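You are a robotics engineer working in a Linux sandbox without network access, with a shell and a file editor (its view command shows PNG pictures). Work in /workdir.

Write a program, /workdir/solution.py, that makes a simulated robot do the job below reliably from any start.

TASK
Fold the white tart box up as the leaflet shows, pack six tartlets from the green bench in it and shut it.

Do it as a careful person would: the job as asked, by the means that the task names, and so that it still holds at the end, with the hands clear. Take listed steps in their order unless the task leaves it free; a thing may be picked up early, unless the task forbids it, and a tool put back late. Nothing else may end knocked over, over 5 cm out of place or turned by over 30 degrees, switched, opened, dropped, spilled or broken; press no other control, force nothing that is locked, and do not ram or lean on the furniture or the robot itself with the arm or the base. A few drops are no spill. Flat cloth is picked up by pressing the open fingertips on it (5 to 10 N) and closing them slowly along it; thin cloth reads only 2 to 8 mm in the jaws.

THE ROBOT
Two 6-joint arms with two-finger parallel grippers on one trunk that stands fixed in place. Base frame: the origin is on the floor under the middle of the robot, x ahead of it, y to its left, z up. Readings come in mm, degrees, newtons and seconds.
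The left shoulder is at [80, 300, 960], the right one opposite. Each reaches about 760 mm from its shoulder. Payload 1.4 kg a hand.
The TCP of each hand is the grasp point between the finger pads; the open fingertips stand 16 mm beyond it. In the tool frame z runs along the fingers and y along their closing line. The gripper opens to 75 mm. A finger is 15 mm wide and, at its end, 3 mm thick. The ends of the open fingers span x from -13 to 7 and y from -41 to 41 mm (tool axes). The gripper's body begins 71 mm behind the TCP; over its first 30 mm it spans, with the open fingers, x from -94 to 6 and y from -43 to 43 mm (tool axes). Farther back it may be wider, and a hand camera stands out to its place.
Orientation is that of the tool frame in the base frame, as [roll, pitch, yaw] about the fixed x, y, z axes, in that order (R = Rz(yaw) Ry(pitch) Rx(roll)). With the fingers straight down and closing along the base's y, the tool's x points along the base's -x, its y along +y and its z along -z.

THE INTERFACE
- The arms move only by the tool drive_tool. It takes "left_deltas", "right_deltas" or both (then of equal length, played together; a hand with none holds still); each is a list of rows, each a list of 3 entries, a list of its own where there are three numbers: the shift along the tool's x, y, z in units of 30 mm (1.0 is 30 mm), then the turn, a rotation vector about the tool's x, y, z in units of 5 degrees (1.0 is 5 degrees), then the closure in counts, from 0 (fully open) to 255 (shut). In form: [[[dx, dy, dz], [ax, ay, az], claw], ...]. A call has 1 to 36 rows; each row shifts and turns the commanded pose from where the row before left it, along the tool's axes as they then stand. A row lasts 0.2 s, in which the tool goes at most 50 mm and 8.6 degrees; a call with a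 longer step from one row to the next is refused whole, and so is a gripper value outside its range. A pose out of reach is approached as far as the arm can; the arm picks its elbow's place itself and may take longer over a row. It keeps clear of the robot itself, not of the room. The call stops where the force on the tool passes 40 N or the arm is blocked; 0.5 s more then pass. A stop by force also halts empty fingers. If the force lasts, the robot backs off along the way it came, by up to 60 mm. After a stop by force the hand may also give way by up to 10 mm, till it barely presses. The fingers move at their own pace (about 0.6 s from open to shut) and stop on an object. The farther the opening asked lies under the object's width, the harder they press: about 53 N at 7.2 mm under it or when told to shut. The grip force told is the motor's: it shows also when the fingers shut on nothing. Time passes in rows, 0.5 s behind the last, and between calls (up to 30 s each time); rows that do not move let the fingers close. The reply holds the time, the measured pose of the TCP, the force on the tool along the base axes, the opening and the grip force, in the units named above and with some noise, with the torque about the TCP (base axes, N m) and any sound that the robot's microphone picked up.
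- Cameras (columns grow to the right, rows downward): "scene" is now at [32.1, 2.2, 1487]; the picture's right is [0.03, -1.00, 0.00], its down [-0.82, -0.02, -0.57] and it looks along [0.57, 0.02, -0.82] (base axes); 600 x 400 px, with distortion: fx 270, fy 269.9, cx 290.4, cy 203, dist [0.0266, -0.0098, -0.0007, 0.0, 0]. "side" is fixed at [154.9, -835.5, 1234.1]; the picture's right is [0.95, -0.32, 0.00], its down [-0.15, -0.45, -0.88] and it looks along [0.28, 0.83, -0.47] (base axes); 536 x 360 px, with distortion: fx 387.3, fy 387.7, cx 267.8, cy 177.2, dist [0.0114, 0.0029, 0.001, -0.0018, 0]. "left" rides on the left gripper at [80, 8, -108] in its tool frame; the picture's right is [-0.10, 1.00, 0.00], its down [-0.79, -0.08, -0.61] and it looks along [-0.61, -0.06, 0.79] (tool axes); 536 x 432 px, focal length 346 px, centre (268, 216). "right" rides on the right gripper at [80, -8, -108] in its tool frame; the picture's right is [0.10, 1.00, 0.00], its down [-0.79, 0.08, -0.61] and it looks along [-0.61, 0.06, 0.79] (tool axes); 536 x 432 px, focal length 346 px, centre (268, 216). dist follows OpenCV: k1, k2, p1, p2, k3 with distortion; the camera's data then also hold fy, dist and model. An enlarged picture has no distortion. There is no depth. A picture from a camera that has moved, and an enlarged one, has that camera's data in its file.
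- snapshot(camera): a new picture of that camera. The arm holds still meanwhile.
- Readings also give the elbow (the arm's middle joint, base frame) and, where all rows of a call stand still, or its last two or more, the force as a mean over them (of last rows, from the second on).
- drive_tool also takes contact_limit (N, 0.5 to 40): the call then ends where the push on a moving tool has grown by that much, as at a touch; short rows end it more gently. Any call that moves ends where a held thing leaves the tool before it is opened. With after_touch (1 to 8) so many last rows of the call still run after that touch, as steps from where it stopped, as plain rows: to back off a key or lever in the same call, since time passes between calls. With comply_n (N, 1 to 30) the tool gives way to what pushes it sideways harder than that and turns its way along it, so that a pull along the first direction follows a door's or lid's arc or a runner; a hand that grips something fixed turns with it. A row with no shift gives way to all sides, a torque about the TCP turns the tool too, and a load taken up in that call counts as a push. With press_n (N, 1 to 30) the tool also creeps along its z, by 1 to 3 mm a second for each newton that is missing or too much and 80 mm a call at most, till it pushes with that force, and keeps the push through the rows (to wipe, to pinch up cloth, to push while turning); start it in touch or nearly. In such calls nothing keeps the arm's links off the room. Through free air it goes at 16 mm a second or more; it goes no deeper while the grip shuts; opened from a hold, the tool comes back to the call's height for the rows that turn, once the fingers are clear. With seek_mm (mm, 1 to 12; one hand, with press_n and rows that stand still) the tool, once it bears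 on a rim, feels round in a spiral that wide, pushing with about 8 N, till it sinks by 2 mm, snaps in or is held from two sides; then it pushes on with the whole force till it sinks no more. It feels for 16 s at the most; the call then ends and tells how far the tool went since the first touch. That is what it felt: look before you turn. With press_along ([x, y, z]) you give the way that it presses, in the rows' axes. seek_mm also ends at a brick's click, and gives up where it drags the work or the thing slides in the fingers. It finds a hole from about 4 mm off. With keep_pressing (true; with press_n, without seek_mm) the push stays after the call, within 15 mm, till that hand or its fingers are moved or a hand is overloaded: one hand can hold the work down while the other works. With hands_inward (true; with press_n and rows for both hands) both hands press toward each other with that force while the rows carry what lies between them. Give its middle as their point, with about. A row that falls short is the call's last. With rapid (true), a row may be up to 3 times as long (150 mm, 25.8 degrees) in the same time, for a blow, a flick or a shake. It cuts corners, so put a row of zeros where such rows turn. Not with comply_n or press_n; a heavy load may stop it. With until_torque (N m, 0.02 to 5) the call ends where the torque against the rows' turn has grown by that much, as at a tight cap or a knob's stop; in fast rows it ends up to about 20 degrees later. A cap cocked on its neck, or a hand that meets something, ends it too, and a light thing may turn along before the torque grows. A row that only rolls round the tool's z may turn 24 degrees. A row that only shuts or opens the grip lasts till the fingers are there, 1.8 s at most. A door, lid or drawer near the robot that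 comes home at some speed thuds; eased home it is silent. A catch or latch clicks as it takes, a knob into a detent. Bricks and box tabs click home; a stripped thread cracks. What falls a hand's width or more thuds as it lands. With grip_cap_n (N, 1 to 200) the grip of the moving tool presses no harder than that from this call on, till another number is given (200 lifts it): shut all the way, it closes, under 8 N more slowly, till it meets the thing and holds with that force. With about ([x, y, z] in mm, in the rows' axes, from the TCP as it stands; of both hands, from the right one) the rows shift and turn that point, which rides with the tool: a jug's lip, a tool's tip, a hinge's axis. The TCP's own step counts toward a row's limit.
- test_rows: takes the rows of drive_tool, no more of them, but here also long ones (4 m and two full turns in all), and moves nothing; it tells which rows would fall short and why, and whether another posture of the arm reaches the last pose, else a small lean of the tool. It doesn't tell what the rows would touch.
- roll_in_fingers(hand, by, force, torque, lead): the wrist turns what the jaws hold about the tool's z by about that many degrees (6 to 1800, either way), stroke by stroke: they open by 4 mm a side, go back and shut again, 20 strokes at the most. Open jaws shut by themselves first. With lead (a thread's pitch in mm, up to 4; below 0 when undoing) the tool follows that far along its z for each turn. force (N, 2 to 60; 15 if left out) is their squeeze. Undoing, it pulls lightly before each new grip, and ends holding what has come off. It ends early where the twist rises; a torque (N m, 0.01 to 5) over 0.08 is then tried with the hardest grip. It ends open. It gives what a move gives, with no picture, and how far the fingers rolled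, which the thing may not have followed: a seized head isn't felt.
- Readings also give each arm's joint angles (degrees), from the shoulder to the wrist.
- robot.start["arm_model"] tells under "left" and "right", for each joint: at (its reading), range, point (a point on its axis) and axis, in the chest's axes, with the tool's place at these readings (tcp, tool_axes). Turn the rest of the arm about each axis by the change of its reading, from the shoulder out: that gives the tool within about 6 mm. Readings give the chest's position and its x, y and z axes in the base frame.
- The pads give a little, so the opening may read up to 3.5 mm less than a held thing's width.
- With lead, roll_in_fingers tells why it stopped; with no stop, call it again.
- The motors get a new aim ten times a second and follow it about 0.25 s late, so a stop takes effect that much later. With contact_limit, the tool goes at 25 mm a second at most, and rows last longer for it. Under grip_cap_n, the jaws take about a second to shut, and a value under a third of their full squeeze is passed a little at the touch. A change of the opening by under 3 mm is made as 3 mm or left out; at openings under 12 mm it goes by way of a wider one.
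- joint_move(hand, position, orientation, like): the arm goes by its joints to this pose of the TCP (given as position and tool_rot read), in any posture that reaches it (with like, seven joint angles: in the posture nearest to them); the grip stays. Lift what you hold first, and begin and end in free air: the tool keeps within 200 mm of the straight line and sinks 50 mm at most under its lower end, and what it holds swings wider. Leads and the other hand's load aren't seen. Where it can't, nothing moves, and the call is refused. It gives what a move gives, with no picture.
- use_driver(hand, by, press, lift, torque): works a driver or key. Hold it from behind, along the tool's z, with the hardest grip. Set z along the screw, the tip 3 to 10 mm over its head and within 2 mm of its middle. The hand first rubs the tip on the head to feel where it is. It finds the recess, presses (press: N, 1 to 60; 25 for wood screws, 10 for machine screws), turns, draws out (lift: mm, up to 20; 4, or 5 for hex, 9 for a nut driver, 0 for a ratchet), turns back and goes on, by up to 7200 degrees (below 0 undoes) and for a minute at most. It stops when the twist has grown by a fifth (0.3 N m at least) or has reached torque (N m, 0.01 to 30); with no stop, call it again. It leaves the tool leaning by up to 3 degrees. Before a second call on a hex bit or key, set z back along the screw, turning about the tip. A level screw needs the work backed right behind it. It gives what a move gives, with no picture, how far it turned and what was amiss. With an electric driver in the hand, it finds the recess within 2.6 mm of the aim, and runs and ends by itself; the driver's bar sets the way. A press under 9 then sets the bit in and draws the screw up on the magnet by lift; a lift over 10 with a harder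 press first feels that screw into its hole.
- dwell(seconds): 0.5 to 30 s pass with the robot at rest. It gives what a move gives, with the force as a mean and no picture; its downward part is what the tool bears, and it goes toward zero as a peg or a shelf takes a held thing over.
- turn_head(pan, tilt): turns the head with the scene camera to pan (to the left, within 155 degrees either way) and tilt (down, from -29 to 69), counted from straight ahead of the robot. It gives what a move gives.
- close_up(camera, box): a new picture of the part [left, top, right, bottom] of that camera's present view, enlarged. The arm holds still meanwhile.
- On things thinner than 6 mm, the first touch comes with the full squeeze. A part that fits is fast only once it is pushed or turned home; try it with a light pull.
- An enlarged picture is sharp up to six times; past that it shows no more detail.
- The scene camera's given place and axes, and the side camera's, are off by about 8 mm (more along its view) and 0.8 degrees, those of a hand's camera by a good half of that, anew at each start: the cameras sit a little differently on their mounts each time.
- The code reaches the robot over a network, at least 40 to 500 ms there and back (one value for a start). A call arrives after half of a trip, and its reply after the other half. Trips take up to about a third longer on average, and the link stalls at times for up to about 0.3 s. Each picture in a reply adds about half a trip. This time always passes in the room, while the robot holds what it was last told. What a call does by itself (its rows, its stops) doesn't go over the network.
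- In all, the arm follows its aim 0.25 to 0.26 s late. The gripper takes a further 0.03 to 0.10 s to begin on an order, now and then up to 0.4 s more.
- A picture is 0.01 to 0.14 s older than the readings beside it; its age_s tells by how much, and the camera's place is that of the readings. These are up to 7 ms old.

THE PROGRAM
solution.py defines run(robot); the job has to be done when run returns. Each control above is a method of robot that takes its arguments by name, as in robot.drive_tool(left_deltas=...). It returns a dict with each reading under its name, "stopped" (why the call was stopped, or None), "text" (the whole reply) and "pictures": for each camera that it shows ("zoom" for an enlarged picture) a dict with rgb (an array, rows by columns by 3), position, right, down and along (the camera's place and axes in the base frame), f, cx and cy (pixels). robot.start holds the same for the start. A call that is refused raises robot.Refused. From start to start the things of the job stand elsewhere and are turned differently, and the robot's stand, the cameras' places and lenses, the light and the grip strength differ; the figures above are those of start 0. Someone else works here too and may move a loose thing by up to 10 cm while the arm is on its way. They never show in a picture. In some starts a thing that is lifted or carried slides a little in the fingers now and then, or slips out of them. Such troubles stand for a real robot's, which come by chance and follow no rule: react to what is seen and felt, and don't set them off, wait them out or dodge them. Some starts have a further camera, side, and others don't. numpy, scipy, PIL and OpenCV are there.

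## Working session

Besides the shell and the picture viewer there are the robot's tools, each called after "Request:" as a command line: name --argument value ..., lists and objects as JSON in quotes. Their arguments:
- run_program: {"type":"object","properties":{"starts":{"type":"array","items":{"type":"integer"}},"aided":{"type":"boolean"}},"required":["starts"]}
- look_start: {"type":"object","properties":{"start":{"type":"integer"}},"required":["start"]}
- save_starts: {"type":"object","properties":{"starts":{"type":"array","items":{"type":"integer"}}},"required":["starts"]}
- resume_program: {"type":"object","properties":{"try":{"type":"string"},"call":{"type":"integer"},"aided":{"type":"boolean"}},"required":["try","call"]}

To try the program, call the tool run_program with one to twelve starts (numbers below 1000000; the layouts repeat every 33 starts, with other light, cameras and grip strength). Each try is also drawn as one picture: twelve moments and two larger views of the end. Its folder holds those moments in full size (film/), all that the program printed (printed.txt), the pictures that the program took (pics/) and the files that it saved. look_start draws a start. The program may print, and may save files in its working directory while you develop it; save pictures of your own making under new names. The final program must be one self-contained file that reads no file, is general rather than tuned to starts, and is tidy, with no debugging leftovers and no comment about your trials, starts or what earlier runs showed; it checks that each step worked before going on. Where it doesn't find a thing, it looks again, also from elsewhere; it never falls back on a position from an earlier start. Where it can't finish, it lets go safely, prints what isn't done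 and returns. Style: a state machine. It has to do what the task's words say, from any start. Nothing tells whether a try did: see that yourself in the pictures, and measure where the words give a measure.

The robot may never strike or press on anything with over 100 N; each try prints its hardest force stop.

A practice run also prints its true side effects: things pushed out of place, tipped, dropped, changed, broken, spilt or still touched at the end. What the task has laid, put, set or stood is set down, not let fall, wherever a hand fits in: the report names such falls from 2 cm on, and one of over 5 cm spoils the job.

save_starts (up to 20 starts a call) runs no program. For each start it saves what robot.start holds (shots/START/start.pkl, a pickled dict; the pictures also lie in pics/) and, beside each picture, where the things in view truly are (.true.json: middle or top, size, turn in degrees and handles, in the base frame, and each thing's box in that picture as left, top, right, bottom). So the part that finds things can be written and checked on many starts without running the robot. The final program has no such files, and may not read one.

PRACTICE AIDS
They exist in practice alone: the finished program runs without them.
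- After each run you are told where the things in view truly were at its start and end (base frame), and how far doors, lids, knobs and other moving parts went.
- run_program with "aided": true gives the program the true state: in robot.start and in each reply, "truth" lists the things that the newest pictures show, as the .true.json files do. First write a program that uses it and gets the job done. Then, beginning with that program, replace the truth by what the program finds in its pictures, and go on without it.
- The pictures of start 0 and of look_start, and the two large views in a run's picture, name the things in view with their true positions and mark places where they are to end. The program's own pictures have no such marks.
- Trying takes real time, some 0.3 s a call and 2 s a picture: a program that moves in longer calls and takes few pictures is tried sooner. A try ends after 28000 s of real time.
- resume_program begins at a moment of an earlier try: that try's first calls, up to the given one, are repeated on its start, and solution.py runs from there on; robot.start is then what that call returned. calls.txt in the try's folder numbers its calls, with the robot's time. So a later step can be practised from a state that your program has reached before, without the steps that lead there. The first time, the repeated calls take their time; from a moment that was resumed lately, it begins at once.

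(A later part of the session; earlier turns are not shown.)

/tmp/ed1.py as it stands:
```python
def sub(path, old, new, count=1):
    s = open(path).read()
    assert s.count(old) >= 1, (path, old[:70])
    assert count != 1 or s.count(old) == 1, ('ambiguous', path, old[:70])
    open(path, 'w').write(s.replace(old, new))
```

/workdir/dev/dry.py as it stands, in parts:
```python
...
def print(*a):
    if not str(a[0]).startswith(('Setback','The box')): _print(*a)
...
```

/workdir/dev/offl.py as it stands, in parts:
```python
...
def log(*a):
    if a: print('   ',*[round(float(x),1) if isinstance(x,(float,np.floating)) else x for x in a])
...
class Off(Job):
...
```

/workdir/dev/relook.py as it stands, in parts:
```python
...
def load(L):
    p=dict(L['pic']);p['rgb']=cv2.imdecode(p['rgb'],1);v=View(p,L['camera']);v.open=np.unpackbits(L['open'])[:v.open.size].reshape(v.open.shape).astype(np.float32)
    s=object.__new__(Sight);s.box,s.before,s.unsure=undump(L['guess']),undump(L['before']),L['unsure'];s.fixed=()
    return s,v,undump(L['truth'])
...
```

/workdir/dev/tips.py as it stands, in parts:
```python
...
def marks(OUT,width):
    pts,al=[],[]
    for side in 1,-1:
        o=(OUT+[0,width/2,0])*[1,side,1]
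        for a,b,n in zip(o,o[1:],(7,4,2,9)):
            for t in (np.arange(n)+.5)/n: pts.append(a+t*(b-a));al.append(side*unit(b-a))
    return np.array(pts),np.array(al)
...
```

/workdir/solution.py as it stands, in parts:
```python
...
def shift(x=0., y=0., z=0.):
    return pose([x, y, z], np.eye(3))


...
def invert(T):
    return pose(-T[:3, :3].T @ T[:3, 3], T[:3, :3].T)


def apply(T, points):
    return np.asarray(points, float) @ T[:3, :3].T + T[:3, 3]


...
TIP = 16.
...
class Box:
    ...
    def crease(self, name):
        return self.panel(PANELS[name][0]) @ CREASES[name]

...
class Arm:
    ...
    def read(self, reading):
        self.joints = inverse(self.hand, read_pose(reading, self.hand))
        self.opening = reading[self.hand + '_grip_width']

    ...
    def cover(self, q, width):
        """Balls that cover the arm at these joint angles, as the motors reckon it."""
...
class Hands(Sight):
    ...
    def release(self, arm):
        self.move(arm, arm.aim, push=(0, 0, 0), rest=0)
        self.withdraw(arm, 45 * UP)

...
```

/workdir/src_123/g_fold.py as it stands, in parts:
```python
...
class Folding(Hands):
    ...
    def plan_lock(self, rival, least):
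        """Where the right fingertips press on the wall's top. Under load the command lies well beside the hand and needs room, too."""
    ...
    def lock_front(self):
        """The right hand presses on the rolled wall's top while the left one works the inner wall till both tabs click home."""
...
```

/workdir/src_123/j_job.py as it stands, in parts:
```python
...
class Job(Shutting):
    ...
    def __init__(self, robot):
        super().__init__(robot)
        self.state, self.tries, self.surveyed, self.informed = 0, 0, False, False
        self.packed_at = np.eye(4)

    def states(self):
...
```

```bash
cd /workdir && cp dev/final_123.py solution.py && sed -n '296,331p' src/g_fold.py
```

```text
        def score(choice):
            room, q = arm.leeway([place(choice), shift(z=40) @ place(choice)], 0, rival), arm.solve(place(choice))
            loaded = gap_between(arm.cover(q + arm.give(q) @ (-30 * UP), 0), rival) / 3 + 2
            return min(room, loaded, 8) - .02 * abs(choice[0]) - 3 * abs(sin(choice[1])) - .2 * choice[2] if room > least else None

        return place(best([(a, roll, lean) for a in (-55, -70, -85) for roll in range(0, 360, 30) for lean in (0, 8, 16)], score, 'the wall top'))

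    def lock_front(self):
        """The right hand presses on the rolled wall's top while the left one works the inner wall till both tabs click home."""
        left, right = self.left, self.right
        T = self.plan_lock(np.vstack([left.cover(q, 12) for q in (left.goal, left.joints)]), 0)
        slack, inward = self.box, -self.box.crease('front wall')[:3, 0]
        self.expect(self.box.bent(LOCKED))
        self.move(right, right.aim, width=0, rest=2)
        self.press(right, T, 20, confirm=False)
        if right.pose[2, 3] < T[2, 3] - 13:
            raise Setback('the fingertips missed the top of the front wall')
        for attempt in range(8):
            if self.clicks > 1:
                break
            if attempt == 1:
                self.move(left, shift(z=BENCH + 13 - apply(left.pose, [0, 0, TIP])[2]) @ left.aim, step=6, yielding=True)
            if attempt in (2, 4, 6):
                T = shift(*inward * {2: 2, 4: -5, 6: 3}[attempt]) @ T
                self.move(right, [(right.aim, None, (0, 0, 0)), shift(z=8) @ T], step=5)
                self.settle(right)
                self.move(right, [shift(z=-3) @ T, (shift(z=-3) @ T, None, -14 * UP)], step=5, rest=0)
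            self.move(left, left.aim, width=0, rest=5, grip_cap_n=200 if attempt % 2 else 5, yielding=True)
            self.move(right, right.aim, push=-28 * UP, rest=2)
            self.show(right, 'pressed')
            self.move(left, left.aim, width=12.5, rest=4, grip_cap_n=200, yielding=True)
            self.show(left, 'eased')
        self.before = slack
        self.release(right)
        self.let_go(left, 26 if self.clicks > 1 else 60, 55 * UP)
```

```bash
cd /workdir && grep -H "passed its limit" runs/09[5-9]*/log.txt runs/1*/log.txt 2>/dev/null | grep '!!' | sed -E 's/runs\/([^/]*).*\((left|right) hand\).*limit at ([0-9]+) N.*/\1 \2 \3/' | tr '\n' ';'; echo; grep -h "SETBACK stopped.*force" runs/09[5-9]*/log.txt runs/1*/log.txt | sed -E "s/.*\[('.*')\].*/\1/" | sed -E 's/:[0-9]+//g' | sort | uniq -c; grep -nE "push=-?[0-9 ]|\* UP\)|self.track\(|self.press\(" src/g_fold.py | cut -c1-170
```

```text
095_start11 right 40;095_start11 right 40;096_start2 right 186;105_start10 right 40;105_start6 right 40;109_start102 right 40;111_start20 right 40;111_start29 right 47;111_start29 right 46;111_start29 right 46;111_start29 right 46;111_start29 right 48;111_start29 right 46;111_start29 right 46;111_start29 right 48;111_start29 right 47;111_start29 right 46;113_start29 right 46;113_start29 right 44;113_start29 right 45;113_start29 right 45;
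      2 'raise_side', 'prise'
     13 'with_room', 'raise_side', 'prise'
      1 'with_room', 'roll_front', 'lock_front'
73:        self.move(arm, [T, (T, None, -forces[0] * UP)], step=5)
78:            self.move(arm, [(T, None, -forces[0] * UP), (T, 0)], rest=3, grip_cap_n=15, yielding=True)
83:            self.move(arm, [(shift(z=-3) @ crease @ astride(k, inner, held, *choice), 0, -np.interp(k, [20, 45], forces) * UP)
195:            self.press(self.left, T, 10)
211:            self.let_go(self.left, 24, 50 * UP)
260:        self.move(right, [T @ shift(z=-12), T, (T, None, -14 * UP)], step=8, rest=0)
274:                self.track(left, [item], 16, step=9, twist=4, yielding=True)
278:        self.move(left, left.aim, push=-4 * UP, yielding=True)
298:            loaded = gap_between(arm.cover(q + arm.give(q) @ (-30 * UP), 0), rival) / 3 + 2
310:        self.press(right, T, 20, confirm=False)
322:                self.move(right, [shift(z=-3) @ T, (shift(z=-3) @ T, None, -14 * UP)], step=5, rest=0)
324:            self.move(right, right.aim, push=-28 * UP, rest=2)
330:        self.let_go(left, 26 if self.clicks > 1 else 60, 55 * UP)
364:        self.let_go(arm, 24, 50 * UP)
430:        self.let_go(self.left, 24, 50 * UP)
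441:            self.let_go(self.left, 24, 50 * UP)
```

```bash
cd /workdir && python3 - <<'PY'
exec(open('/tmp/ed1.py').read())
f='src/g_fold.py'
sub(f,'''        """The right hand presses on the rolled wall's top while the left one works the inner wall till both tabs click home."""
        left, right = self.left, self.right
        T = self.plan_lock(np.vstack([left.cover(q, 12) for q in (left.goal, left.joints)]), 0)
        slack, inward = self.box, -self.box.crease('front wall')[:3, 0]
''','''        """The right hand presses on the rolled wall's top while the left one works the inner wall till both tabs click home.
        Under load the fingertips creep toward the top's inner edge, so they are set down farther out each time."""
        left, right = self.left, self.right
        slack, outward = self.box, self.box.crease('front wall')[:3, 0]
        T = self.plan_lock(np.vstack([left.cover(q, 12) for q in (left.goal, left.joints)]), 0)
        T = shift(*outward * (0, 0, -2, 2)[self.failed_locks % 4]) @ T
''')
sub(f,"for attempt in range(8):\n            if self.clicks > 1:","for attempt in range(6):\n            if self.clicks > 1:")
sub(f,'''            if attempt in (2, 4, 6):
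                T = shift(*inward * {2: 2, 4: -5, 6: 3}[attempt]) @ T
''','''            if attempt in (2, 4):
                T = shift(*outward) @ T
''')
sub(f,'''        self.before = slack
        self.release(right)
''','''        self.before = slack
        self.failed_locks += self.clicks < 2
        self.release(right)
''')
sub('src/j_job.py',"        self.packed_at = np.eye(4)\n","        self.failed_locks, self.packed_at = 0, np.eye(4)\n")
PY
cat > /tmp/t3.py <<'EOF'
exec(open('/workdir/dev/offl.py').read())
m=pickle.load(open('/workdir/runs/111_start27/marks.pkl','rb'))
k=[int(l.split()[0][1:]) for l in open('/workdir/runs/111_start27/log.txt') if 'squeezed' in l][0]
s=Off('111_start27',k);s.failed_locks=0;np.set_printoptions(precision=1)
def show(arm,tag=''):
    if arm is s.right: print(tag,apply(invert(s.box.place)@arm.aim,[0,0,TIP]),arm.push)
s.show=show;s.lock_front();print(s.failed_locks)
EOF
python3 /tmp/t3.py && python3 dev/final.py && cp solution.py dev/final_125.py && diff dev/final_123.py solution.py
```

```text
press [-85.  -75.5  54.4] [  0.   0. -20.]
pressed [-85.  -75.5  54.4] [  0.   0. -28.]
pressed [-85.  -75.5  54.4] [  0.   0. -28.]
pressed [-85.  -76.5  54.4] [  0.   0. -28.]
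pressed [-85.  -76.5  54.4] [  0.   0. -28.]
pressed [-85.  -77.5  54.4] [  0.   0. -28.]
pressed [-85.  -77.5  54.4] [  0.   0. -28.]
1
2302 lines
1615c1615,1616
<         """The right hand presses on the rolled wall's top while the left one works the inner wall till both tabs click home."""
---
>         """The right hand presses on the rolled wall's top while the left one works the inner wall till both tabs click home.
>         Under load the fingertips creep toward the top's inner edge, so they are set down farther out each time."""
1616a1618
>         slack, outward = self.box, self.box.crease('front wall')[:3, 0]
1618c1620
<         slack, inward = self.box, -self.box.crease('front wall')[:3, 0]
---
>         T = shift(*outward * (0, 0, -2, 2)[self.failed_locks % 4]) @ T
1624c1626
<         for attempt in range(8):
---
>         for attempt in range(6):
1629,1630c1631,1632
<             if attempt in (2, 4, 6):
<                 T = shift(*inward * {2: 2, 4: -5, 6: 3}[attempt]) @ T
---
>             if attempt in (2, 4):
>                 T = shift(*outward) @ T
1637a1640
>         self.failed_locks += self.clicks < 2
2195c2198
<         self.packed_at = np.eye(4)
---
>         self.failed_locks, self.packed_at = 0, np.eye(4)
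```

Request:
run_program --starts '[232,235,238,241,244,247,248,250,253,256,258,261]'

```text
start 232: the program ran to its end; ended at 1826 s after 955 calls; force stops 0; side effects: none; picture: runs/125_start232/film.png
truly, at the start (base frame, mm): white tart box middle [448.0, -202.0, 751.0], turned 150.0 degrees; tartlet middle [623.0, 151.0, 760.0], turned 139.0 degrees; white tart box inside top [447.0, -204.0, 753.0], turned 150.0 degrees; tartlet middle [371.0, 73.0, 760.0], turned -89.0 degrees; tartlet middle [561.0, 40.0, 760.0], turned 91.0 degrees; tartlet middle [385.0, 154.0, 760.0], turned -71.0 degrees; tartlet middle [484.0, 44.0, 760.0], turned -24.0 degrees; tartlet middle [474.0, 154.0, 760.0], turned 26.0 degrees; white tart box right side middle [336.0, -138.0, 751.0], turned to 0.0 degrees (shut 90.0, open 0.0); white tart box right back ear middle [285.0, -228.0, 751.0], turned to 0.0 degrees (shut 90.0, open 0.0); white tart box right front ear middle [388.0, -47.0, 751.0], turned to -0.0 degrees (shut 90.0, open 0.0); white tart box right lid wing middle [243.0, -322.0, 751.0], turned to 0.0 degrees (shut 90.0, open 0.0); blue cooling block middle [325.0, 745.0, 785.0], turned 0.0 degrees; white tart box back wall middle [396.0, -292.0, 751.0], turned to -0.0 degrees (shut 90.0, open 0.0); white tart box front wall middle [499.0, -112.0, 751.0], turned to -0.0 degrees (shut 90.0, open 0.0); white tart box wall top middle [513.0, -88.0, 751.0], turned to -0.0 degrees (shut 90.0, open 0.0)
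truly, at the end (base frame, mm): white tart box middle [405.0, -125.0, 751.0], turned 172.0 degrees; tartlet middle [346.0, -149.0, 763.0], turned -20.0 degrees; white tart box inside top [405.0, -127.0, 753.0], turned 172.0 degrees; tartlet middle [410.0, -97.0, 763.0], turned 119.0 degrees; tartlet middle [459.0, -166.0, 763.0], turned -71.0 degrees; tartlet middle [464.0, -109.0, 763.0], turned -50.0 degrees; tartlet middle [354.0, -90.0, 763.0], turned -58.0 degrees; tartlet middle [406.0, -160.0, 763.0], turned 52.0 degrees; blue cooling block middle [325.0, 745.0, 785.0], turned 0.0 degrees; forked post middle [370.0, -780.0, 793.0], turned -90.0 degrees; white tart box right back ear middle [319.0, -190.0, 776.0], turned to 89.4 degrees (shut 90.0, open 0.0); white tart box back wall middle [394.0, -205.0, 776.0], turned to 87.4 degrees (shut 90.0, open 0.0); white tart box left back ear middle [470.0, -211.0, 776.0], turned to 89.4 degrees (shut 90.0, open 0.0); forked post middle [370.0, -850.0, 793.0], turned -90.0 degrees; white tart box right lid wing middle [307.0, -116.0, 781.0], turned to 91.9 degrees (shut 90.0, open 0.0); white tart box lid middle [404.0, -132.0, 800.0], turned to 92.7 degrees (shut 90.0, open 0.0)
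truly, parts that move: white tart box right side turns from 90 (shut) to 0 (open) degrees: 0 at the start, 0 to 137.8 on the way, 89.6 at the end; white tart box right back ear turns from 90 (shut) to 0 (open) degrees: 0 at the start, -4.9 to 154.7 on the way, 89.4 at the end; white tart box right front ear turns from 90 (shut) to 0 (open) degrees: -0 at the start, -4.7 to 149.8 on the way, 89.6 at the end; white tart box right lid wing turns from 90 (shut) to 0 (open) degrees: 0 at the start, 0 to 155.1 on the way, 91.9 at the end; white tart box back wall turns from 90 (shut) to 0 (open) degrees: -0 at the start, -0.8 to 90.6 on the way, 87.4 at the end; white tart box front wall turns from 90 (shut) to 0 (open) degrees: -0 at the start, -1.5 to 91.2 on the way, 89.6 at the end; white tart box wall top turns from 90 (shut) to 0 (open) degrees: -0 at the start, -0.1 to 81.5 on the way, 75.1 at the end; white tart box lid flap turns from 90 (shut) to 0 (open) degrees: 0 at the start, -12.9 to 123.5 on the way, 87 at the end
The box is folded, packed and shut.

start 235: the program ran to its end; ended at 689 s after 359 calls; force stops 0; side effects: tart box on the floor; picture: runs/125_start235/film.png
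truly, at the start (base frame, mm): white tart box middle [515.0, -202.0, 751.0], turned 163.0 degrees; tartlet middle [428.0, 64.0, 760.0], turned -86.0 degrees; white tart box inside top [514.0, -204.0, 753.0], turned 163.0 degrees; tartlet middle [449.0, 178.0, 760.0], turned -37.0 degrees; tartlet middle [541.0, 63.0, 760.0], turned 5.0 degrees; tartlet middle [539.0, 182.0, 760.0], turned 37.0 degrees; tartlet middle [635.0, 71.0, 760.0], turned 66.0 degrees; tartlet middle [719.0, 111.0, 760.0], turned 80.0 degrees; white tart box right side middle [392.0, -165.0, 751.0], turned to 0.0 degrees (shut 90.0, open 0.0); white tart box right front ear middle [422.0, -65.0, 751.0], turned to -0.0 degrees (shut 90.0, open 0.0); white tart box right back ear middle [362.0, -264.0, 751.0], turned to 0.0 degrees (shut 90.0, open 0.0); white tart box front wall middle [545.0, -103.0, 751.0], turned to -0.0 degrees (shut 90.0, open 0.0); white tart box wall top middle [553.0, -76.0, 751.0], turned to -0.0 degrees (shut 90.0, open 0.0); white tart box inner wall middle [561.0, -50.0, 751.0], turned to -0.0 degrees (shut 90.0, open 0.0); white tart box right lid wing middle [342.0, -365.0, 751.0], turned to 0.0 degrees (shut 90.0, open 0.0); white tart box back wall middle [485.0, -302.0, 751.0], turned to -0.0 degrees (shut 90.0, open 0.0)
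truly, at the end (base frame, mm): white tart box middle [214.0, -267.0, 28.0], turned 134.0 degrees; tartlet middle [428.0, 64.0, 760.0], turned -86.0 degrees; tartlet middle [449.0, 178.0, 760.0], turned -37.0 degrees; tartlet middle [541.0, 63.0, 760.0], turned 5.0 degrees; tartlet middle [539.0, 182.0, 760.0], turned 37.0 degrees; tartlet middle [635.0, 71.0, 760.0], turned 66.0 degrees; tartlet middle [719.0, 111.0, 760.0], turned 80.0 degrees; blue cooling block middle [375.0, 745.0, 785.0], turned 0.0 degrees; forked post middle [420.0, -780.0, 793.0], turned -90.0 degrees; apple ring middle [523.0, -756.0, 760.0], turned -90.0 degrees; forked post middle [420.0, -850.0, 793.0], turned -90.0 degrees
truly, parts that move: white tart box right side turns from 90 (shut) to 0 (open) degrees: 0 at the start, 0 to 132.7 on the way, 76.3 at the end; white tart box right front ear turns from 90 (shut) to 0 (open) degrees: -0 at the start, -0.3 to -0 on the way, -0.3 at the end; white tart box right back ear turns from 90 (shut) to 0 (open) degrees: 0 at the start, -0.1 to 0 on the way, -0.1 at the end; white tart box front wall turns from 90 (shut) to 0 (open) degrees: -0 at the start, -0 to 0.8 on the way, 0 at the end; white tart box wall top turns from 90 (shut) to 0 (open) degrees: -0 at the start, -0 to -0 on the way, 0 at the end; white tart box inner wall turns from 90 (shut) to 0 (open) degrees: -0 at the start, -0 to -0 on the way, 0 at the end; white tart box right lid wing turns from 90 (shut) to 0 (open) degrees: 0 at the start, 0 to 0 on the way, 0 at the end; white tart box back wall turns from 90 (shut) to 0 (open) degrees: -0 at the start, -1.2 to 0.2 on the way, 0 at the end
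Setback in folding the far side: there is no clear way for the hand
Setback in folding the far front ear: the box cannot be made out
Setback in folding the far front ear: the box cannot be made out
Setback in folding the far front ear: the box cannot be made out
Setback in folding the far front ear: the box cannot be made out
Setback in folding the far front ear: the box cannot be made out
Setback in folding the far front ear: the box cannot be made out
Setback in folding the far front ear: the box cannot be made out
Setback in folding the far front ear: the box cannot be made out
Not done: folding the far front ear; folding the near front ear; folding the inner wall; locking the front wall; folding the far back ear; folding the near back ear; folding the back wall; folding the wings; folding the flap; packing the six tartlets; shutting the box

start 238: the program ran to its end; ended at 1654 s after 958 calls; force stops 0; side effects: none; picture: runs/125_start238/film.png
truly, at the start (base frame, mm): white tart box middle [451.0, -178.0, 751.0], turned 173.0 degrees; tartlet middle [392.0, 79.0, 760.0], turned -86.0 degrees; white tart box inside top [451.0, -179.0, 753.0], turned 173.0 degrees; tartlet middle [586.0, 162.0, 760.0], turned 109.0 degrees; tartlet middle [479.0, 58.0, 760.0], turned -22.0 degrees; tartlet middle [635.0, 66.0, 760.0], turned 97.0 degrees; tartlet middle [481.0, 143.0, 760.0], turned 34.0 degrees; tartlet middle [392.0, 176.0, 760.0], turned -58.0 degrees; white tart box right front ear middle [337.0, -57.0, 751.0], turned to -0.0 degrees (shut 90.0, open 0.0); white tart box right side middle [324.0, -161.0, 751.0], turned to 0.0 degrees (shut 90.0, open 0.0); white tart box front wall middle [464.0, -75.0, 751.0], turned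 to -0.0 degrees (shut 90.0, open 0.0); white tart box wall top middle [468.0, -47.0, 751.0], turned to -0.0 degrees (shut 90.0, open 0.0); white tart box inner wall middle [472.0, -20.0, 751.0], turned to -0.0 degrees (shut 90.0, open 0.0); white tart box right back ear middle [311.0, -264.0, 751.0], turned to 0.0 degrees (shut 90.0, open 0.0); white tart box back wall middle [438.0, -280.0, 751.0], turned to -0.0 degrees (shut 90.0, open 0.0); white tart box left front ear middle [592.0, -90.0, 751.0], turned to -0.0 degrees (shut 90.0, open 0.0)
truly, at the end (base frame, mm): white tart box middle [395.0, -142.0, 751.0], turned 175.0 degrees; tartlet middle [454.0, -124.0, 763.0], turned -131.0 degrees; white tart box inside top [395.0, -144.0, 753.0], turned 175.0 degrees; tartlet middle [340.0, -110.0, 763.0], turned 12.0 degrees; tartlet middle [339.0, -167.0, 763.0], turned -137.0 degrees; tartlet middle [451.0, -183.0, 763.0], turned 68.0 degrees; tartlet middle [403.0, -113.0, 763.0], turned 132.0 degrees; tartlet middle [397.0, -174.0, 763.0], turned 15.0 degrees; blue cooling block middle [325.0, 745.0, 785.0], turned 0.0 degrees; white tart box right back ear middle [312.0, -211.0, 776.0], turned to 89.4 degrees (shut 90.0, open 0.0); white tart box back wall middle [388.0, -222.0, 776.0], turned to 87.6 degrees (shut 90.0, open 0.0); forked post middle [370.0, -780.0, 793.0], turned -90.0 degrees; white tart box left back ear middle [464.0, -224.0, 775.0], turned to 89.5 degrees (shut 90.0, open 0.0); white tart box right lid wing middle [296.0, -138.0, 779.0], turned to 91.7 degrees (shut 90.0, open 0.0); white tart box right side middle [291.0, -133.0, 776.0], turned to 89.5 degrees (shut 90.0, open 0.0); white tart box lid middle [395.0, -149.0, 798.0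], turned to 94.3 degrees (shut 90.0, open 0.0)
truly, parts that move: white tart box right front ear turns from 90 (shut) to 0 (open) degrees: -0 at the start, -0.3 to 149.7 on the way, 89.6 at the end; white tart box right side turns from 90 (shut) to 0 (open) degrees: 0 at the start, 0 to 133.4 on the way, 89.5 at the end; white tart box front wall turns from 90 (shut) to 0 (open) degrees: -0 at the start, -0.7 to 90.7 on the way, 89.5 at the end; white tart box wall top turns from 90 (shut) to 0 (open) degrees: -0 at the start, -0.5 to 85.1 on the way, 78.7 at the end; white tart box inner wall turns from 90 (shut) to 0 (open) degrees: -0 at the start, -0 to 126.4 on the way, 100.4 at the end; white tart box right back ear turns from 90 (shut) to 0 (open) degrees: 0 at the start, -0.1 to 153.8 on the way, 89.4 at the end; white tart box back wall turns from 90 (shut) to 0 (open) degrees: -0 at the start, -0.5 to 90.6 on the way, 87.6 at the end; white tart box left front ear turns from 90 (shut) to 0 (open) degrees: -0 at the start, -20.3 to 148.8 on the way, 89.6 at the end
The box is folded, packed and shut.

start 241: the program ran to its end; ended at 1654 s after 953 calls; force stops 0; side effects: none; picture: runs/125_start241/film.png
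truly, at the start (base frame, mm): white tart box middle [375.0, -112.0, 751.0], turned -169.0 degrees; tartlet middle [541.0, 260.0, 760.0], turned 131.0 degrees; white tart box inside top [376.0, -114.0, 753.0], turned -169.0 degrees; tartlet middle [318.0, 173.0, 760.0], turned -93.0 degrees; tartlet middle [553.0, 175.0, 760.0], turned 94.0 degrees; tartlet middle [387.0, 250.0, 760.0], turned 16.0 degrees; tartlet middle [390.0, 175.0, 760.0], turned -10.0 degrees; tartlet middle [304.0, 290.0, 760.0], turned -63.0 degrees; white tart box right front ear middle [230.0, -33.0, 751.0], turned to -0.0 degrees (shut 90.0, open 0.0); white tart box front wall middle [356.0, -10.0, 751.0], turned to -0.0 degrees (shut 90.0, open 0.0); white tart box right side middle [249.0, -136.0, 751.0], turned to 0.0 degrees (shut 90.0, open 0.0); white tart box wall top middle [351.0, 17.0, 751.0], turned to -0.0 degrees (shut 90.0, open 0.0); white tart box inner wall middle [346.0, 44.0, 751.0], turned to -0.0 degrees (shut 90.0, open 0.0); white tart box right back ear middle [269.0, -237.0, 751.0], turned to 0.0 degrees (shut 90.0, open 0.0); white tart box back wall middle [395.0, -214.0, 751.0], turned to -0.0 degrees (shut 90.0, open 0.0); white tart box left front ear middle [482.0, 15.0, 751.0], turned to -0.0 degrees (shut 90.0, open 0.0)
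truly, at the end (base frame, mm): white tart box middle [418.0, -140.0, 751.0], turned 175.0 degrees; tartlet middle [478.0, -119.0, 763.0], turned -121.0 degrees; white tart box inside top [418.0, -141.0, 753.0], turned 175.0 degrees; tartlet middle [362.0, -109.0, 763.0], turned 26.0 degrees; tartlet middle [361.0, -163.0, 763.0], turned -119.0 degrees; tartlet middle [472.0, -175.0, 763.0], turned -47.0 degrees; tartlet middle [421.0, -113.0, 763.0], turned 136.0 degrees; tartlet middle [418.0, -172.0, 763.0], turned -13.0 degrees; forked post middle [270.0, -680.0, 793.0], turned -90.0 degrees; apple ring middle [373.0, -656.0, 760.0], turned -90.0 degrees; forked post middle [270.0, -750.0, 793.0], turned -90.0 degrees; apple ring middle [462.0, -656.0, 760.0], turned -90.0 degrees; small blue board middle [417.0, -700.0, 753.0], turned -90.0 degrees; white tart box right back ear middle [335.0, -208.0, 776.0], turned to 89.4 degrees (shut 90.0, open 0.0); apple ring middle [373.0, -744.0, 760.0], turned -90.0 degrees; white tart box back wall middle [411.0, -219.0, 776.0], turned to 87.5 degrees (shut 90.0, open 0.0)
truly, parts that move: white tart box right front ear turns from 90 (shut) to 0 (open) degrees: -0 at the start, -6.4 to 149.4 on the way, 89.6 at the end; white tart box front wall turns from 90 (shut) to 0 (open) degrees: -0 at the start, -2.4 to 90.6 on the way, 89.6 at the end; white tart box right side turns from 90 (shut) to 0 (open) degrees: 0 at the start, 0 to 138.9 on the way, 89.7 at the end; white tart box wall top turns from 90 (shut) to 0 (open) degrees: -0 at the start, -0.1 to 84.1 on the way, 77.5 at the end; white tart box inner wall turns from 90 (shut) to 0 (open) degrees: -0 at the start, -0 to 126.6 on the way, 101.4 at the end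; white tart box right back ear turns from 90 (shut) to 0 (open) degrees: 0 at the start, -6.5 to 154.2 on the way, 89.4 at the end; white tart box back wall turns from 90 (shut) to 0 (open) degrees: -0 at the start, -0.8 to 90.6 on the way, 87.5 at the end; white tart box left front ear turns from 90 (shut) to 0 (open) degrees: -0 at the start, -29.1 to 146.9 on the way, 89.6 at the end
The box is folded, packed and shut.

start 244: the program ran to its end; ended at 1679 s after 948 calls; force stops 0; side effects: tartlet broken; picture: runs/125_start244/film.png
truly, at the start (base frame, mm): white tart box middle [480.0, -104.0, 751.0], turned 168.0 degrees; tartlet middle [590.0, 126.0, 760.0], turned 77.0 degrees; white tart box inside top [479.0, -105.0, 753.0], turned 168.0 degrees; tartlet middle [697.0, 173.0, 760.0], turned 84.0 degrees; tartlet middle [487.0, 215.0, 760.0], turned 31.0 degrees; tartlet middle [401.0, 248.0, 760.0], turned -76.0 degrees; tartlet middle [341.0, 103.0, 760.0], turned -89.0 degrees; tartlet middle [490.0, 125.0, 760.0], turned -10.0 degrees; white tart box right side middle [354.0, -76.0, 751.0], turned to 0.0 degrees (shut 90.0, open 0.0); white tart box right front ear middle [377.0, 27.0, 751.0], turned to -0.0 degrees (shut 90.0, open 0.0); white tart box right back ear middle [332.0, -177.0, 751.0], turned to 0.0 degrees (shut 90.0, open 0.0); white tart box inner wall middle [514.0, 52.0, 751.0], turned to -0.0 degrees (shut 90.0, open 0.0); white tart box wall top middle [508.0, 25.0, 751.0], turned to -0.0 degrees (shut 90.0, open 0.0); white tart box front wall middle [502.0, -2.0, 751.0], turned to -0.0 degrees (shut 90.0, open 0.0); white tart box right lid wing middle [320.0, -279.0, 751.0], turned to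 0.0 degrees (shut 90.0, open 0.0); white tart box back wall middle [457.0, -205.0, 751.0], turned to -0.0 degrees (shut 90.0, open 0.0)
truly, at the end (base frame, mm): white tart box middle [412.0, -133.0, 751.0], turned 175.0 degrees; tartlet middle [469.0, -167.0, 763.0], turned -78.0 degrees; white tart box inside top [412.0, -135.0, 753.0], turned 175.0 degrees; tartlet middle [358.0, -100.0, 763.0], turned 17.0 degrees; tartlet middle [355.0, -154.0, 763.0], turned -165.0 degrees; tartlet middle [470.0, -112.0, 763.0], turned 46.0 degrees; tartlet middle [415.0, -99.0, 763.0], turned 105.0 degrees; tartlet middle [408.0, -164.0, 763.0], turned 10.0 degrees; forked post middle [370.0, -730.0, 793.0], turned -90.0 degrees; white tart box right back ear middle [329.0, -203.0, 776.0], turned to 89.4 degrees (shut 90.0, open 0.0); white tart box back wall middle [406.0, -213.0, 776.0], turned to 88.0 degrees (shut 90.0, open 0.0); apple ring middle [473.0, -706.0, 760.0], turned -90.0 degrees; blue cooling block middle [325.0, 795.0, 785.0], turned 0.0 degrees; forked post middle [370.0, -800.0, 793.0], turned -90.0 degrees; white tart box left back ear middle [482.0, -215.0, 775.0], turned to 89.5 degrees (shut 90.0, open 0.0); white tart box right lid wing middle [313.0, -129.0, 780.0], turned to 91.5 degrees (shut 90.0, open 0.0)
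truly, parts that move: white tart box right side turns from 90 (shut) to 0 (open) degrees: 0 at the start, 0 to 137.3 on the way, 89.3 at the end; white tart box right front ear turns from 90 (shut) to 0 (open) degrees: -0 at the start, -4 to 150 on the way, 89.6 at the end; white tart box right back ear turns from 90 (shut) to 0 (open) degrees: 0 at the start, -4.2 to 154.2 on the way, 89.4 at the end; white tart box inner wall turns from 90 (shut) to 0 (open) degrees: -0 at the start, -0 to 126.4 on the way, 106.1 at the end; white tart box wall top turns from 90 (shut) to 0 (open) degrees: -0 at the start, -0.3 to 79.5 on the way, 72.7 at the end; white tart box front wall turns from 90 (shut) to 0 (open) degrees: -0 at the start, -1.7 to 90.6 on the way, 89.7 at the end; white tart box right lid wing turns from 90 (shut) to 0 (open) degrees: 0 at the start, 0 to 154.4 on the way, 91.5 at the end; white tart box back wall turns from 90 (shut) to 0 (open) degrees: -0 at the start, -1 to 90.6 on the way, 88 at the end
The box is folded, packed and shut.

start 247: the program ran to its end; ended at 1642 s after 1034 calls; force stops 0; side effects: none; picture: runs/125_start247/film.png
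truly, at the start (base frame, mm): white tart box middle [370.0, -342.0, 751.0], turned -171.0 degrees; tartlet middle [453.0, 23.0, 760.0], turned 70.0 degrees; white tart box inside top [370.0, -344.0, 753.0], turned -171.0 degrees; tartlet middle [375.0, 26.0, 760.0], turned 2.0 degrees; tartlet middle [467.0, 132.0, 760.0], turned 115.0 degrees; tartlet middle [268.0, 24.0, 760.0], turned -18.0 degrees; tartlet middle [434.0, -89.0, 760.0], turned -74.0 degrees; tartlet middle [289.0, 128.0, 760.0], turned 36.0 degrees; white tart box wall top middle [350.0, -212.0, 751.0], turned to -0.0 degrees (shut 90.0, open 0.0); white tart box inner wall middle [346.0, -185.0, 751.0], turned to -0.0 degrees (shut 90.0, open 0.0); white tart box front wall middle [354.0, -239.0, 751.0], turned to -0.0 degrees (shut 90.0, open 0.0); white tart box right front ear middle [227.0, -258.0, 751.0], turned to -0.0 degrees (shut 90.0, open 0.0); white tart box left front ear middle [481.0, -218.0, 751.0], turned to -0.0 degrees (shut 90.0, open 0.0); white tart box right side middle [243.0, -362.0, 751.0], turned to 0.0 degrees (shut 90.0, open 0.0); white tart box left side middle [497.0, -322.0, 751.0], turned to 0.0 degrees (shut 90.0, open 0.0); white tart box back wall middle [386.0, -444.0, 751.0], turned to -0.0 degrees (shut 90.0, open 0.0)
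truly, at the end (base frame, mm): white tart box middle [383.0, -146.0, 751.0], turned 175.0 degrees; tartlet middle [329.0, -115.0, 763.0], turned 14.0 degrees; white tart box inside top [383.0, -148.0, 753.0], turned 175.0 degrees; tartlet middle [386.0, -121.0, 763.0], turned 34.0 degrees; tartlet middle [444.0, -131.0, 763.0], turned -132.0 degrees; tartlet middle [379.0, -179.0, 763.0], turned 110.0 degrees; tartlet middle [438.0, -186.0, 763.0], turned 23.0 degrees; tartlet middle [325.0, -173.0, 763.0], turned 36.0 degrees; blue cooling block middle [225.0, 695.0, 785.0], turned 0.0 degrees; white tart box right back ear middle [300.0, -215.0, 776.0], turned to 89.4 degrees (shut 90.0, open 0.0); white tart box back wall middle [376.0, -226.0, 776.0], turned to 87.4 degrees (shut 90.0, open 0.0); white tart box left back ear middle [452.0, -229.0, 776.0], turned to 89.5 degrees (shut 90.0, open 0.0); forked post middle [270.0, -830.0, 793.0], turned -90.0 degrees; white tart box right lid wing middle [284.0, -141.0, 782.0], turned to 91.6 degrees (shut 90.0, open 0.0); white tart box right side middle [279.0, -137.0, 776.0], turned to 89.7 degrees (shut 90.0, open 0.0); white tart box lid middle [382.0, -154.0, 800.0], turned to 92.7 degrees (shut 90.0, open 0.0)
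truly, parts that move: white tart box wall top turns from 90 (shut) to 0 (open) degrees: -0 at the start, -0.7 to 81.2 on the way, 76.5 at the end; white tart box inner wall turns from 90 (shut) to 0 (open) degrees: -0 at the start, -0 to 127 on the way, 102.5 at the end; white tart box front wall turns from 90 (shut) to 0 (open) degrees: -0 at the start, -0.4 to 90.8 on the way, 89.6 at the end; white tart box right front ear turns from 90 (shut) to 0 (open) degrees: -0 at the start, -2.3 to 148.8 on the way, 89.6 at the end; white tart box left front ear turns from 90 (shut) to 0 (open) degrees: -0 at the start, -27.8 to 148.9 on the way, 89.6 at the end; white tart box right side turns from 90 (shut) to 0 (open) degrees: 0 at the start, 0 to 136.1 on the way, 89.7 at the end; white tart box left side turns from 90 (shut) to 0 (open) degrees: 0 at the start, 0 to 147.8 on the way, 90.7 at the end; white tart box back wall turns from 90 (shut) to 0 (open) degrees: -0 at the start, -1.2 to 90.6 on the way, 87.4 at the end
The box is folded, packed and shut.

start 248: the program ran to its end; ended at 1740 s after 966 calls; force stops 0; side effects: none; picture: runs/125_start248/film.png
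truly, at the start (base frame, mm): white tart box middle [402.0, -122.0, 751.0], turned -174.0 degrees; tartlet middle [440.0, 127.0, 760.0], turned 2.0 degrees; white tart box inside top [403.0, -123.0, 753.0], turned -174.0 degrees; tartlet middle [440.0, 205.0, 760.0], turned 30.0 degrees; tartlet middle [548.0, 113.0, 760.0], turned 61.0 degrees; tartlet middle [354.0, 240.0, 760.0], turned -36.0 degrees; tartlet middle [327.0, 125.0, 760.0], turned -84.0 degrees; tartlet middle [552.0, 233.0, 760.0], turned 138.0 degrees; white tart box right front ear middle [263.0, -32.0, 751.0], turned to -0.0 degrees (shut 90.0, open 0.0); white tart box right side middle [274.0, -136.0, 751.0], turned to 0.0 degrees (shut 90.0, open 0.0); white tart box front wall middle [391.0, -18.0, 751.0], turned to -0.0 degrees (shut 90.0, open 0.0); white tart box wall top middle [388.0, 9.0, 751.0], turned to -0.0 degrees (shut 90.0, open 0.0); white tart box inner wall middle [385.0, 36.0, 751.0], turned to -0.0 degrees (shut 90.0, open 0.0); white tart box right back ear middle [286.0, -238.0, 751.0], turned to 0.0 degrees (shut 90.0, open 0.0); white tart box back wall middle [414.0, -225.0, 751.0], turned to -0.0 degrees (shut 90.0, open 0.0); white tart box left front ear middle [518.0, -3.0, 751.0], turned to -0.0 degrees (shut 90.0, open 0.0)
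truly, at the end (base frame, mm): white tart box middle [404.0, -127.0, 751.0], turned 174.0 degrees; tartlet middle [458.0, -165.0, 763.0], turned -104.0 degrees; white tart box inside top [404.0, -128.0, 753.0], turned 174.0 degrees; tartlet middle [352.0, -93.0, 763.0], turned -86.0 degrees; tartlet middle [347.0, -147.0, 763.0], turned -131.0 degrees; tartlet middle [462.0, -108.0, 763.0], turned 45.0 degrees; tartlet middle [409.0, -98.0, 763.0], turned 81.0 degrees; tartlet middle [404.0, -159.0, 763.0], turned 35.0 degrees; forked post middle [320.0, -730.0, 793.0], turned -90.0 degrees; apple ring middle [423.0, -706.0, 760.0], turned -90.0 degrees; white tart box right back ear middle [320.0, -195.0, 776.0], turned to 89.4 degrees (shut 90.0, open 0.0); forked post middle [320.0, -800.0, 793.0], turned -90.0 degrees; blue cooling block middle [275.0, 795.0, 785.0], turned 0.0 degrees; white tart box back wall middle [396.0, -206.0, 776.0], turned to 87.5 degrees (shut 90.0, open 0.0); apple ring middle [512.0, -706.0, 760.0], turned -90.0 degrees; small blue board middle [467.0, -750.0, 753.0], turned -90.0 degrees
truly, parts that move: white tart box right front ear turns from 90 (shut) to 0 (open) degrees: -0 at the start, -3.8 to 149.5 on the way, 89.6 at the end; white tart box right side turns from 90 (shut) to 0 (open) degrees: 0 at the start, 0 to 137.2 on the way, 89 at the end; white tart box front wall turns from 90 (shut) to 0 (open) degrees: -0 at the start, -1.6 to 90.6 on the way, 89.5 at the end; white tart box wall top turns from 90 (shut) to 0 (open) degrees: -0 at the start, -0.8 to 86.6 on the way, 80.3 at the end; white tart box inner wall turns from 90 (shut) to 0 (open) degrees: -0 at the start, -0 to 126.5 on the way, 98.8 at the end;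 white tart box right back ear turns from 90 (shut) to 0 (open) degrees: 0 at the start, -4 to 155.1 on the way, 89.4 at the end; white tart box back wall turns from 90 (shut) to 0 (open) degrees: -0 at the start, -1.3 to 90.6 on the way, 87.5 at the end; white tart box left front ear turns from 90 (shut) to 0 (open) degrees: -0 at the start, -31.6 to 146.5 on the way, 89.6 at the end
The box is folded, packed and shut.

start 250: the program ran to its end; ended at 2371 s after 1554 calls; force stops 0; side effects: none; picture: runs/125_start250/film.png
truly, at the start (base frame, mm): white tart box middle [511.0, -299.0, 751.0], turned 156.0 degrees; tartlet middle [451.0, 75.0, 760.0], turned -56.0 degrees; white tart box inside top [511.0, -300.0, 753.0], turned 156.0 degrees; tartlet middle [619.0, 86.0, 760.0], turned 105.0 degrees; tartlet middle [615.0, -47.0, 760.0], turned 91.0 degrees; tartlet middle [538.0, 74.0, 760.0], turned 40.0 degrees; tartlet middle [450.0, -40.0, 760.0], turned -59.0 degrees; tartlet middle [533.0, -22.0, 760.0], turned -8.0 degrees; white tart box right front ear middle [437.0, -150.0, 751.0], turned to -0.0 degrees (shut 90.0, open 0.0); white tart box right side middle [394.0, -246.0, 751.0], turned to 0.0 degrees (shut 90.0, open 0.0); white tart box right back ear middle [352.0, -340.0, 751.0], turned to 0.0 degrees (shut 90.0, open 0.0); blue cooling block middle [375.0, 645.0, 785.0], turned 0.0 degrees; white tart box front wall middle [554.0, -204.0, 751.0], turned to -0.0 degrees (shut 90.0, open 0.0); white tart box wall top middle [566.0, -179.0, 751.0], turned to -0.0 degrees (shut 90.0, open 0.0); white tart box inner wall middle [577.0, -154.0, 751.0], turned to -0.0 degrees (shut 90.0, open 0.0); white tart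 box right lid wing middle [319.0, -437.0, 751.0], turned to 0.0 degrees (shut 90.0, open 0.0)
truly, at the end (base frame, mm): white tart box middle [434.0, -136.0, 751.0], turned 175.0 degrees; tartlet middle [378.0, -162.0, 763.0], turned 14.0 degrees; white tart box inside top [434.0, -138.0, 753.0], turned 175.0 degrees; tartlet middle [440.0, -108.0, 763.0], turned 155.0 degrees; tartlet middle [497.0, -120.0, 763.0], turned 125.0 degrees; tartlet middle [488.0, -174.0, 763.0], turned -105.0 degrees; tartlet middle [382.0, -105.0, 763.0], turned -36.0 degrees; tartlet middle [437.0, -171.0, 763.0], turned 39.0 degrees; blue cooling block middle [375.0, 645.0, 785.0], turned 0.0 degrees; white carrier base middle [170.0, 750.0, 805.0], turned 0.0 degrees; white tart box right back ear middle [351.0, -205.0, 776.0], turned to 89.4 degrees (shut 90.0, open 0.0); white tart box back wall middle [427.0, -216.0, 776.0], turned to 87.5 degrees (shut 90.0, open 0.0); green top plate middle [375.0, 795.0, 760.0], turned 0.0 degrees; white tart box right lid wing middle [335.0, -132.0, 780.0], turned to 91.3 degrees (shut 90.0, open 0.0); white tart box right side middle [330.0, -127.0, 776.0], turned to 89.9 degrees (shut 90.0, open 0.0); white tart box left back ear middle [504.0, -218.0, 776.0], turned to 89.4 degrees (shut 90.0, open 0.0)
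truly, parts that move: white tart box right front ear turns from 90 (shut) to 0 (open) degrees: -0 at the start, -0.2 to 148.8 on the way, 89.6 at the end; white tart box right side turns from 90 (shut) to 0 (open) degrees: 0 at the start, 0 to 128 on the way, 89.9 at the end; white tart box right back ear turns from 90 (shut) to 0 (open) degrees: 0 at the start, 0 to 154.3 on the way, 89.4 at the end; white tart box front wall turns from 90 (shut) to 0 (open) degrees: -0 at the start, -5.6 to 91.5 on the way, 89.5 at the end; white tart box wall top turns from 90 (shut) to 0 (open) degrees: -0 at the start, -11.1 to 87.4 on the way, 81 at the end; white tart box inner wall turns from 90 (shut) to 0 (open) degrees: -0 at the start, -0 to 126.4 on the way, 98.1 at the end; white tart box right lid wing turns from 90 (shut) to 0 (open) degrees: 0 at the start, -0.8 to 154.8 on the way, 91.3 at the end; white tart box lid flap turns from 90 (shut) to 0 (open) degrees: 0 at the start, -14.7 to 123.6 on the way, 86.2 at the end
Setback in locking the front wall: a row fell short
Setback in locking the front wall: the jaws did not close on the rolled wall
Setback in locking the front wall: the jaws did not close on the rolled wall
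Setback in locking the front wall: the jaws did not close on the rolled wall
Setback in locking the front wall: the jaws did not close on the rolled wall
The box is folded, packed and shut.

start 253: the program ran to its end; ended at 1711 s after 1101 calls; force stops 0; side effects: none; picture: runs/125_start253/film.png
truly, at the start (base frame, mm): white tart box middle [397.0, -199.0, 751.0], turned 178.0 degrees; tartlet middle [388.0, 116.0, 760.0], turned 20.0 degrees; white tart box inside top [397.0, -201.0, 753.0], turned 178.0 degrees; tartlet middle [529.0, 120.0, 760.0], turned 119.0 degrees; tartlet middle [309.0, 122.0, 760.0], turned -65.0 degrees; tartlet middle [470.0, 25.0, 760.0], turned 70.0 degrees; tartlet middle [390.0, 25.0, 760.0], turned -10.0 degrees; tartlet middle [250.0, 13.0, 760.0], turned -114.0 degrees; white tart box right side middle [268.0, -195.0, 751.0], turned to 0.0 degrees (shut 90.0, open 0.0); white tart box back wall middle [394.0, -303.0, 751.0], turned to -0.0 degrees (shut 90.0, open 0.0); white tart box front wall middle [400.0, -95.0, 751.0], turned to -0.0 degrees (shut 90.0, open 0.0); white tart box right back ear middle [266.0, -299.0, 751.0], turned to 0.0 degrees (shut 90.0, open 0.0); white tart box right front ear middle [271.0, -91.0, 751.0], turned to -0.0 degrees (shut 90.0, open 0.0); white tart box wall top middle [401.0, -67.0, 751.0], turned to -0.0 degrees (shut 90.0, open 0.0); white tart box inner wall middle [401.0, -40.0, 751.0], turned to -0.0 degrees (shut 90.0, open 0.0); white tart box left side middle [526.0, -203.0, 751.0], turned to 0.0 degrees (shut 90.0, open 0.0)
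truly, at the end (base frame, mm): white tart box middle [413.0, -144.0, 751.0], turned 176.0 degrees; tartlet middle [472.0, -122.0, 763.0], turned 17.0 degrees; white tart box inside top [413.0, -146.0, 753.0], turned 176.0 degrees; tartlet middle [413.0, -175.0, 763.0], turned -126.0 degrees; tartlet middle [359.0, -111.0, 763.0], turned -141.0 degrees; tartlet middle [467.0, -180.0, 763.0], turned -129.0 degrees; tartlet middle [356.0, -171.0, 763.0], turned -112.0 degrees; tartlet middle [416.0, -116.0, 763.0], turned 149.0 degrees; blue cooling block middle [225.0, 695.0, 785.0], turned 0.0 degrees; white tart box right back ear middle [331.0, -214.0, 776.0], turned to 89.5 degrees (shut 90.0, open 0.0); white tart box back wall middle [406.0, -224.0, 776.0], turned to 87.4 degrees (shut 90.0, open 0.0); apple ring middle [373.0, -805.0, 760.0], turned -90.0 degrees; white tart box left back ear middle [483.0, -226.0, 776.0], turned to 89.4 degrees (shut 90.0, open 0.0); white tart box right lid wing middle [314.0, -141.0, 781.0], turned to 91.7 degrees (shut 90.0, open 0.0); white tart box right side middle [309.0, -136.0, 776.0], turned to 90.8 degrees (shut 90.0, open 0.0); white tart box lid middle [412.0, -151.0, 800.0], turned to 92.7 degrees (shut 90.0, open 0.0)
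truly, parts that move: white tart box right side turns from 90 (shut) to 0 (open) degrees: 0 at the start, 0 to 138.2 on the way, 90.8 at the end; white tart box back wall turns from 90 (shut) to 0 (open) degrees: -0 at the start, -1.2 to 90.6 on the way, 87.4 at the end; white tart box front wall turns from 90 (shut) to 0 (open) degrees: -0 at the start, -1.3 to 90.6 on the way, 89.6 at the end; white tart box right back ear turns from 90 (shut) to 0 (open) degrees: 0 at the start, -5.5 to 154.1 on the way, 89.5 at the end; white tart box right front ear turns from 90 (shut) to 0 (open) degrees: -0 at the start, -5.3 to 148 on the way, 89.6 at the end; white tart box wall top turns from 90 (shut) to 0 (open) degrees: -0 at the start, -0.4 to 80.9 on the way, 74.9 at the end; white tart box inner wall turns from 90 (shut) to 0 (open) degrees: -0 at the start, -0 to 125.8 on the way, 104 at the end; white tart box left side turns from 90 (shut) to 0 (open) degrees: 0 at the start, 0 to 147.3 on the way, 89.9 at the end
The box is folded, packed and shut.

start 256: the program ran to its end; ended at 1654 s after 1026 calls; force stops 0; side effects: none; picture: runs/125_start256/film.png
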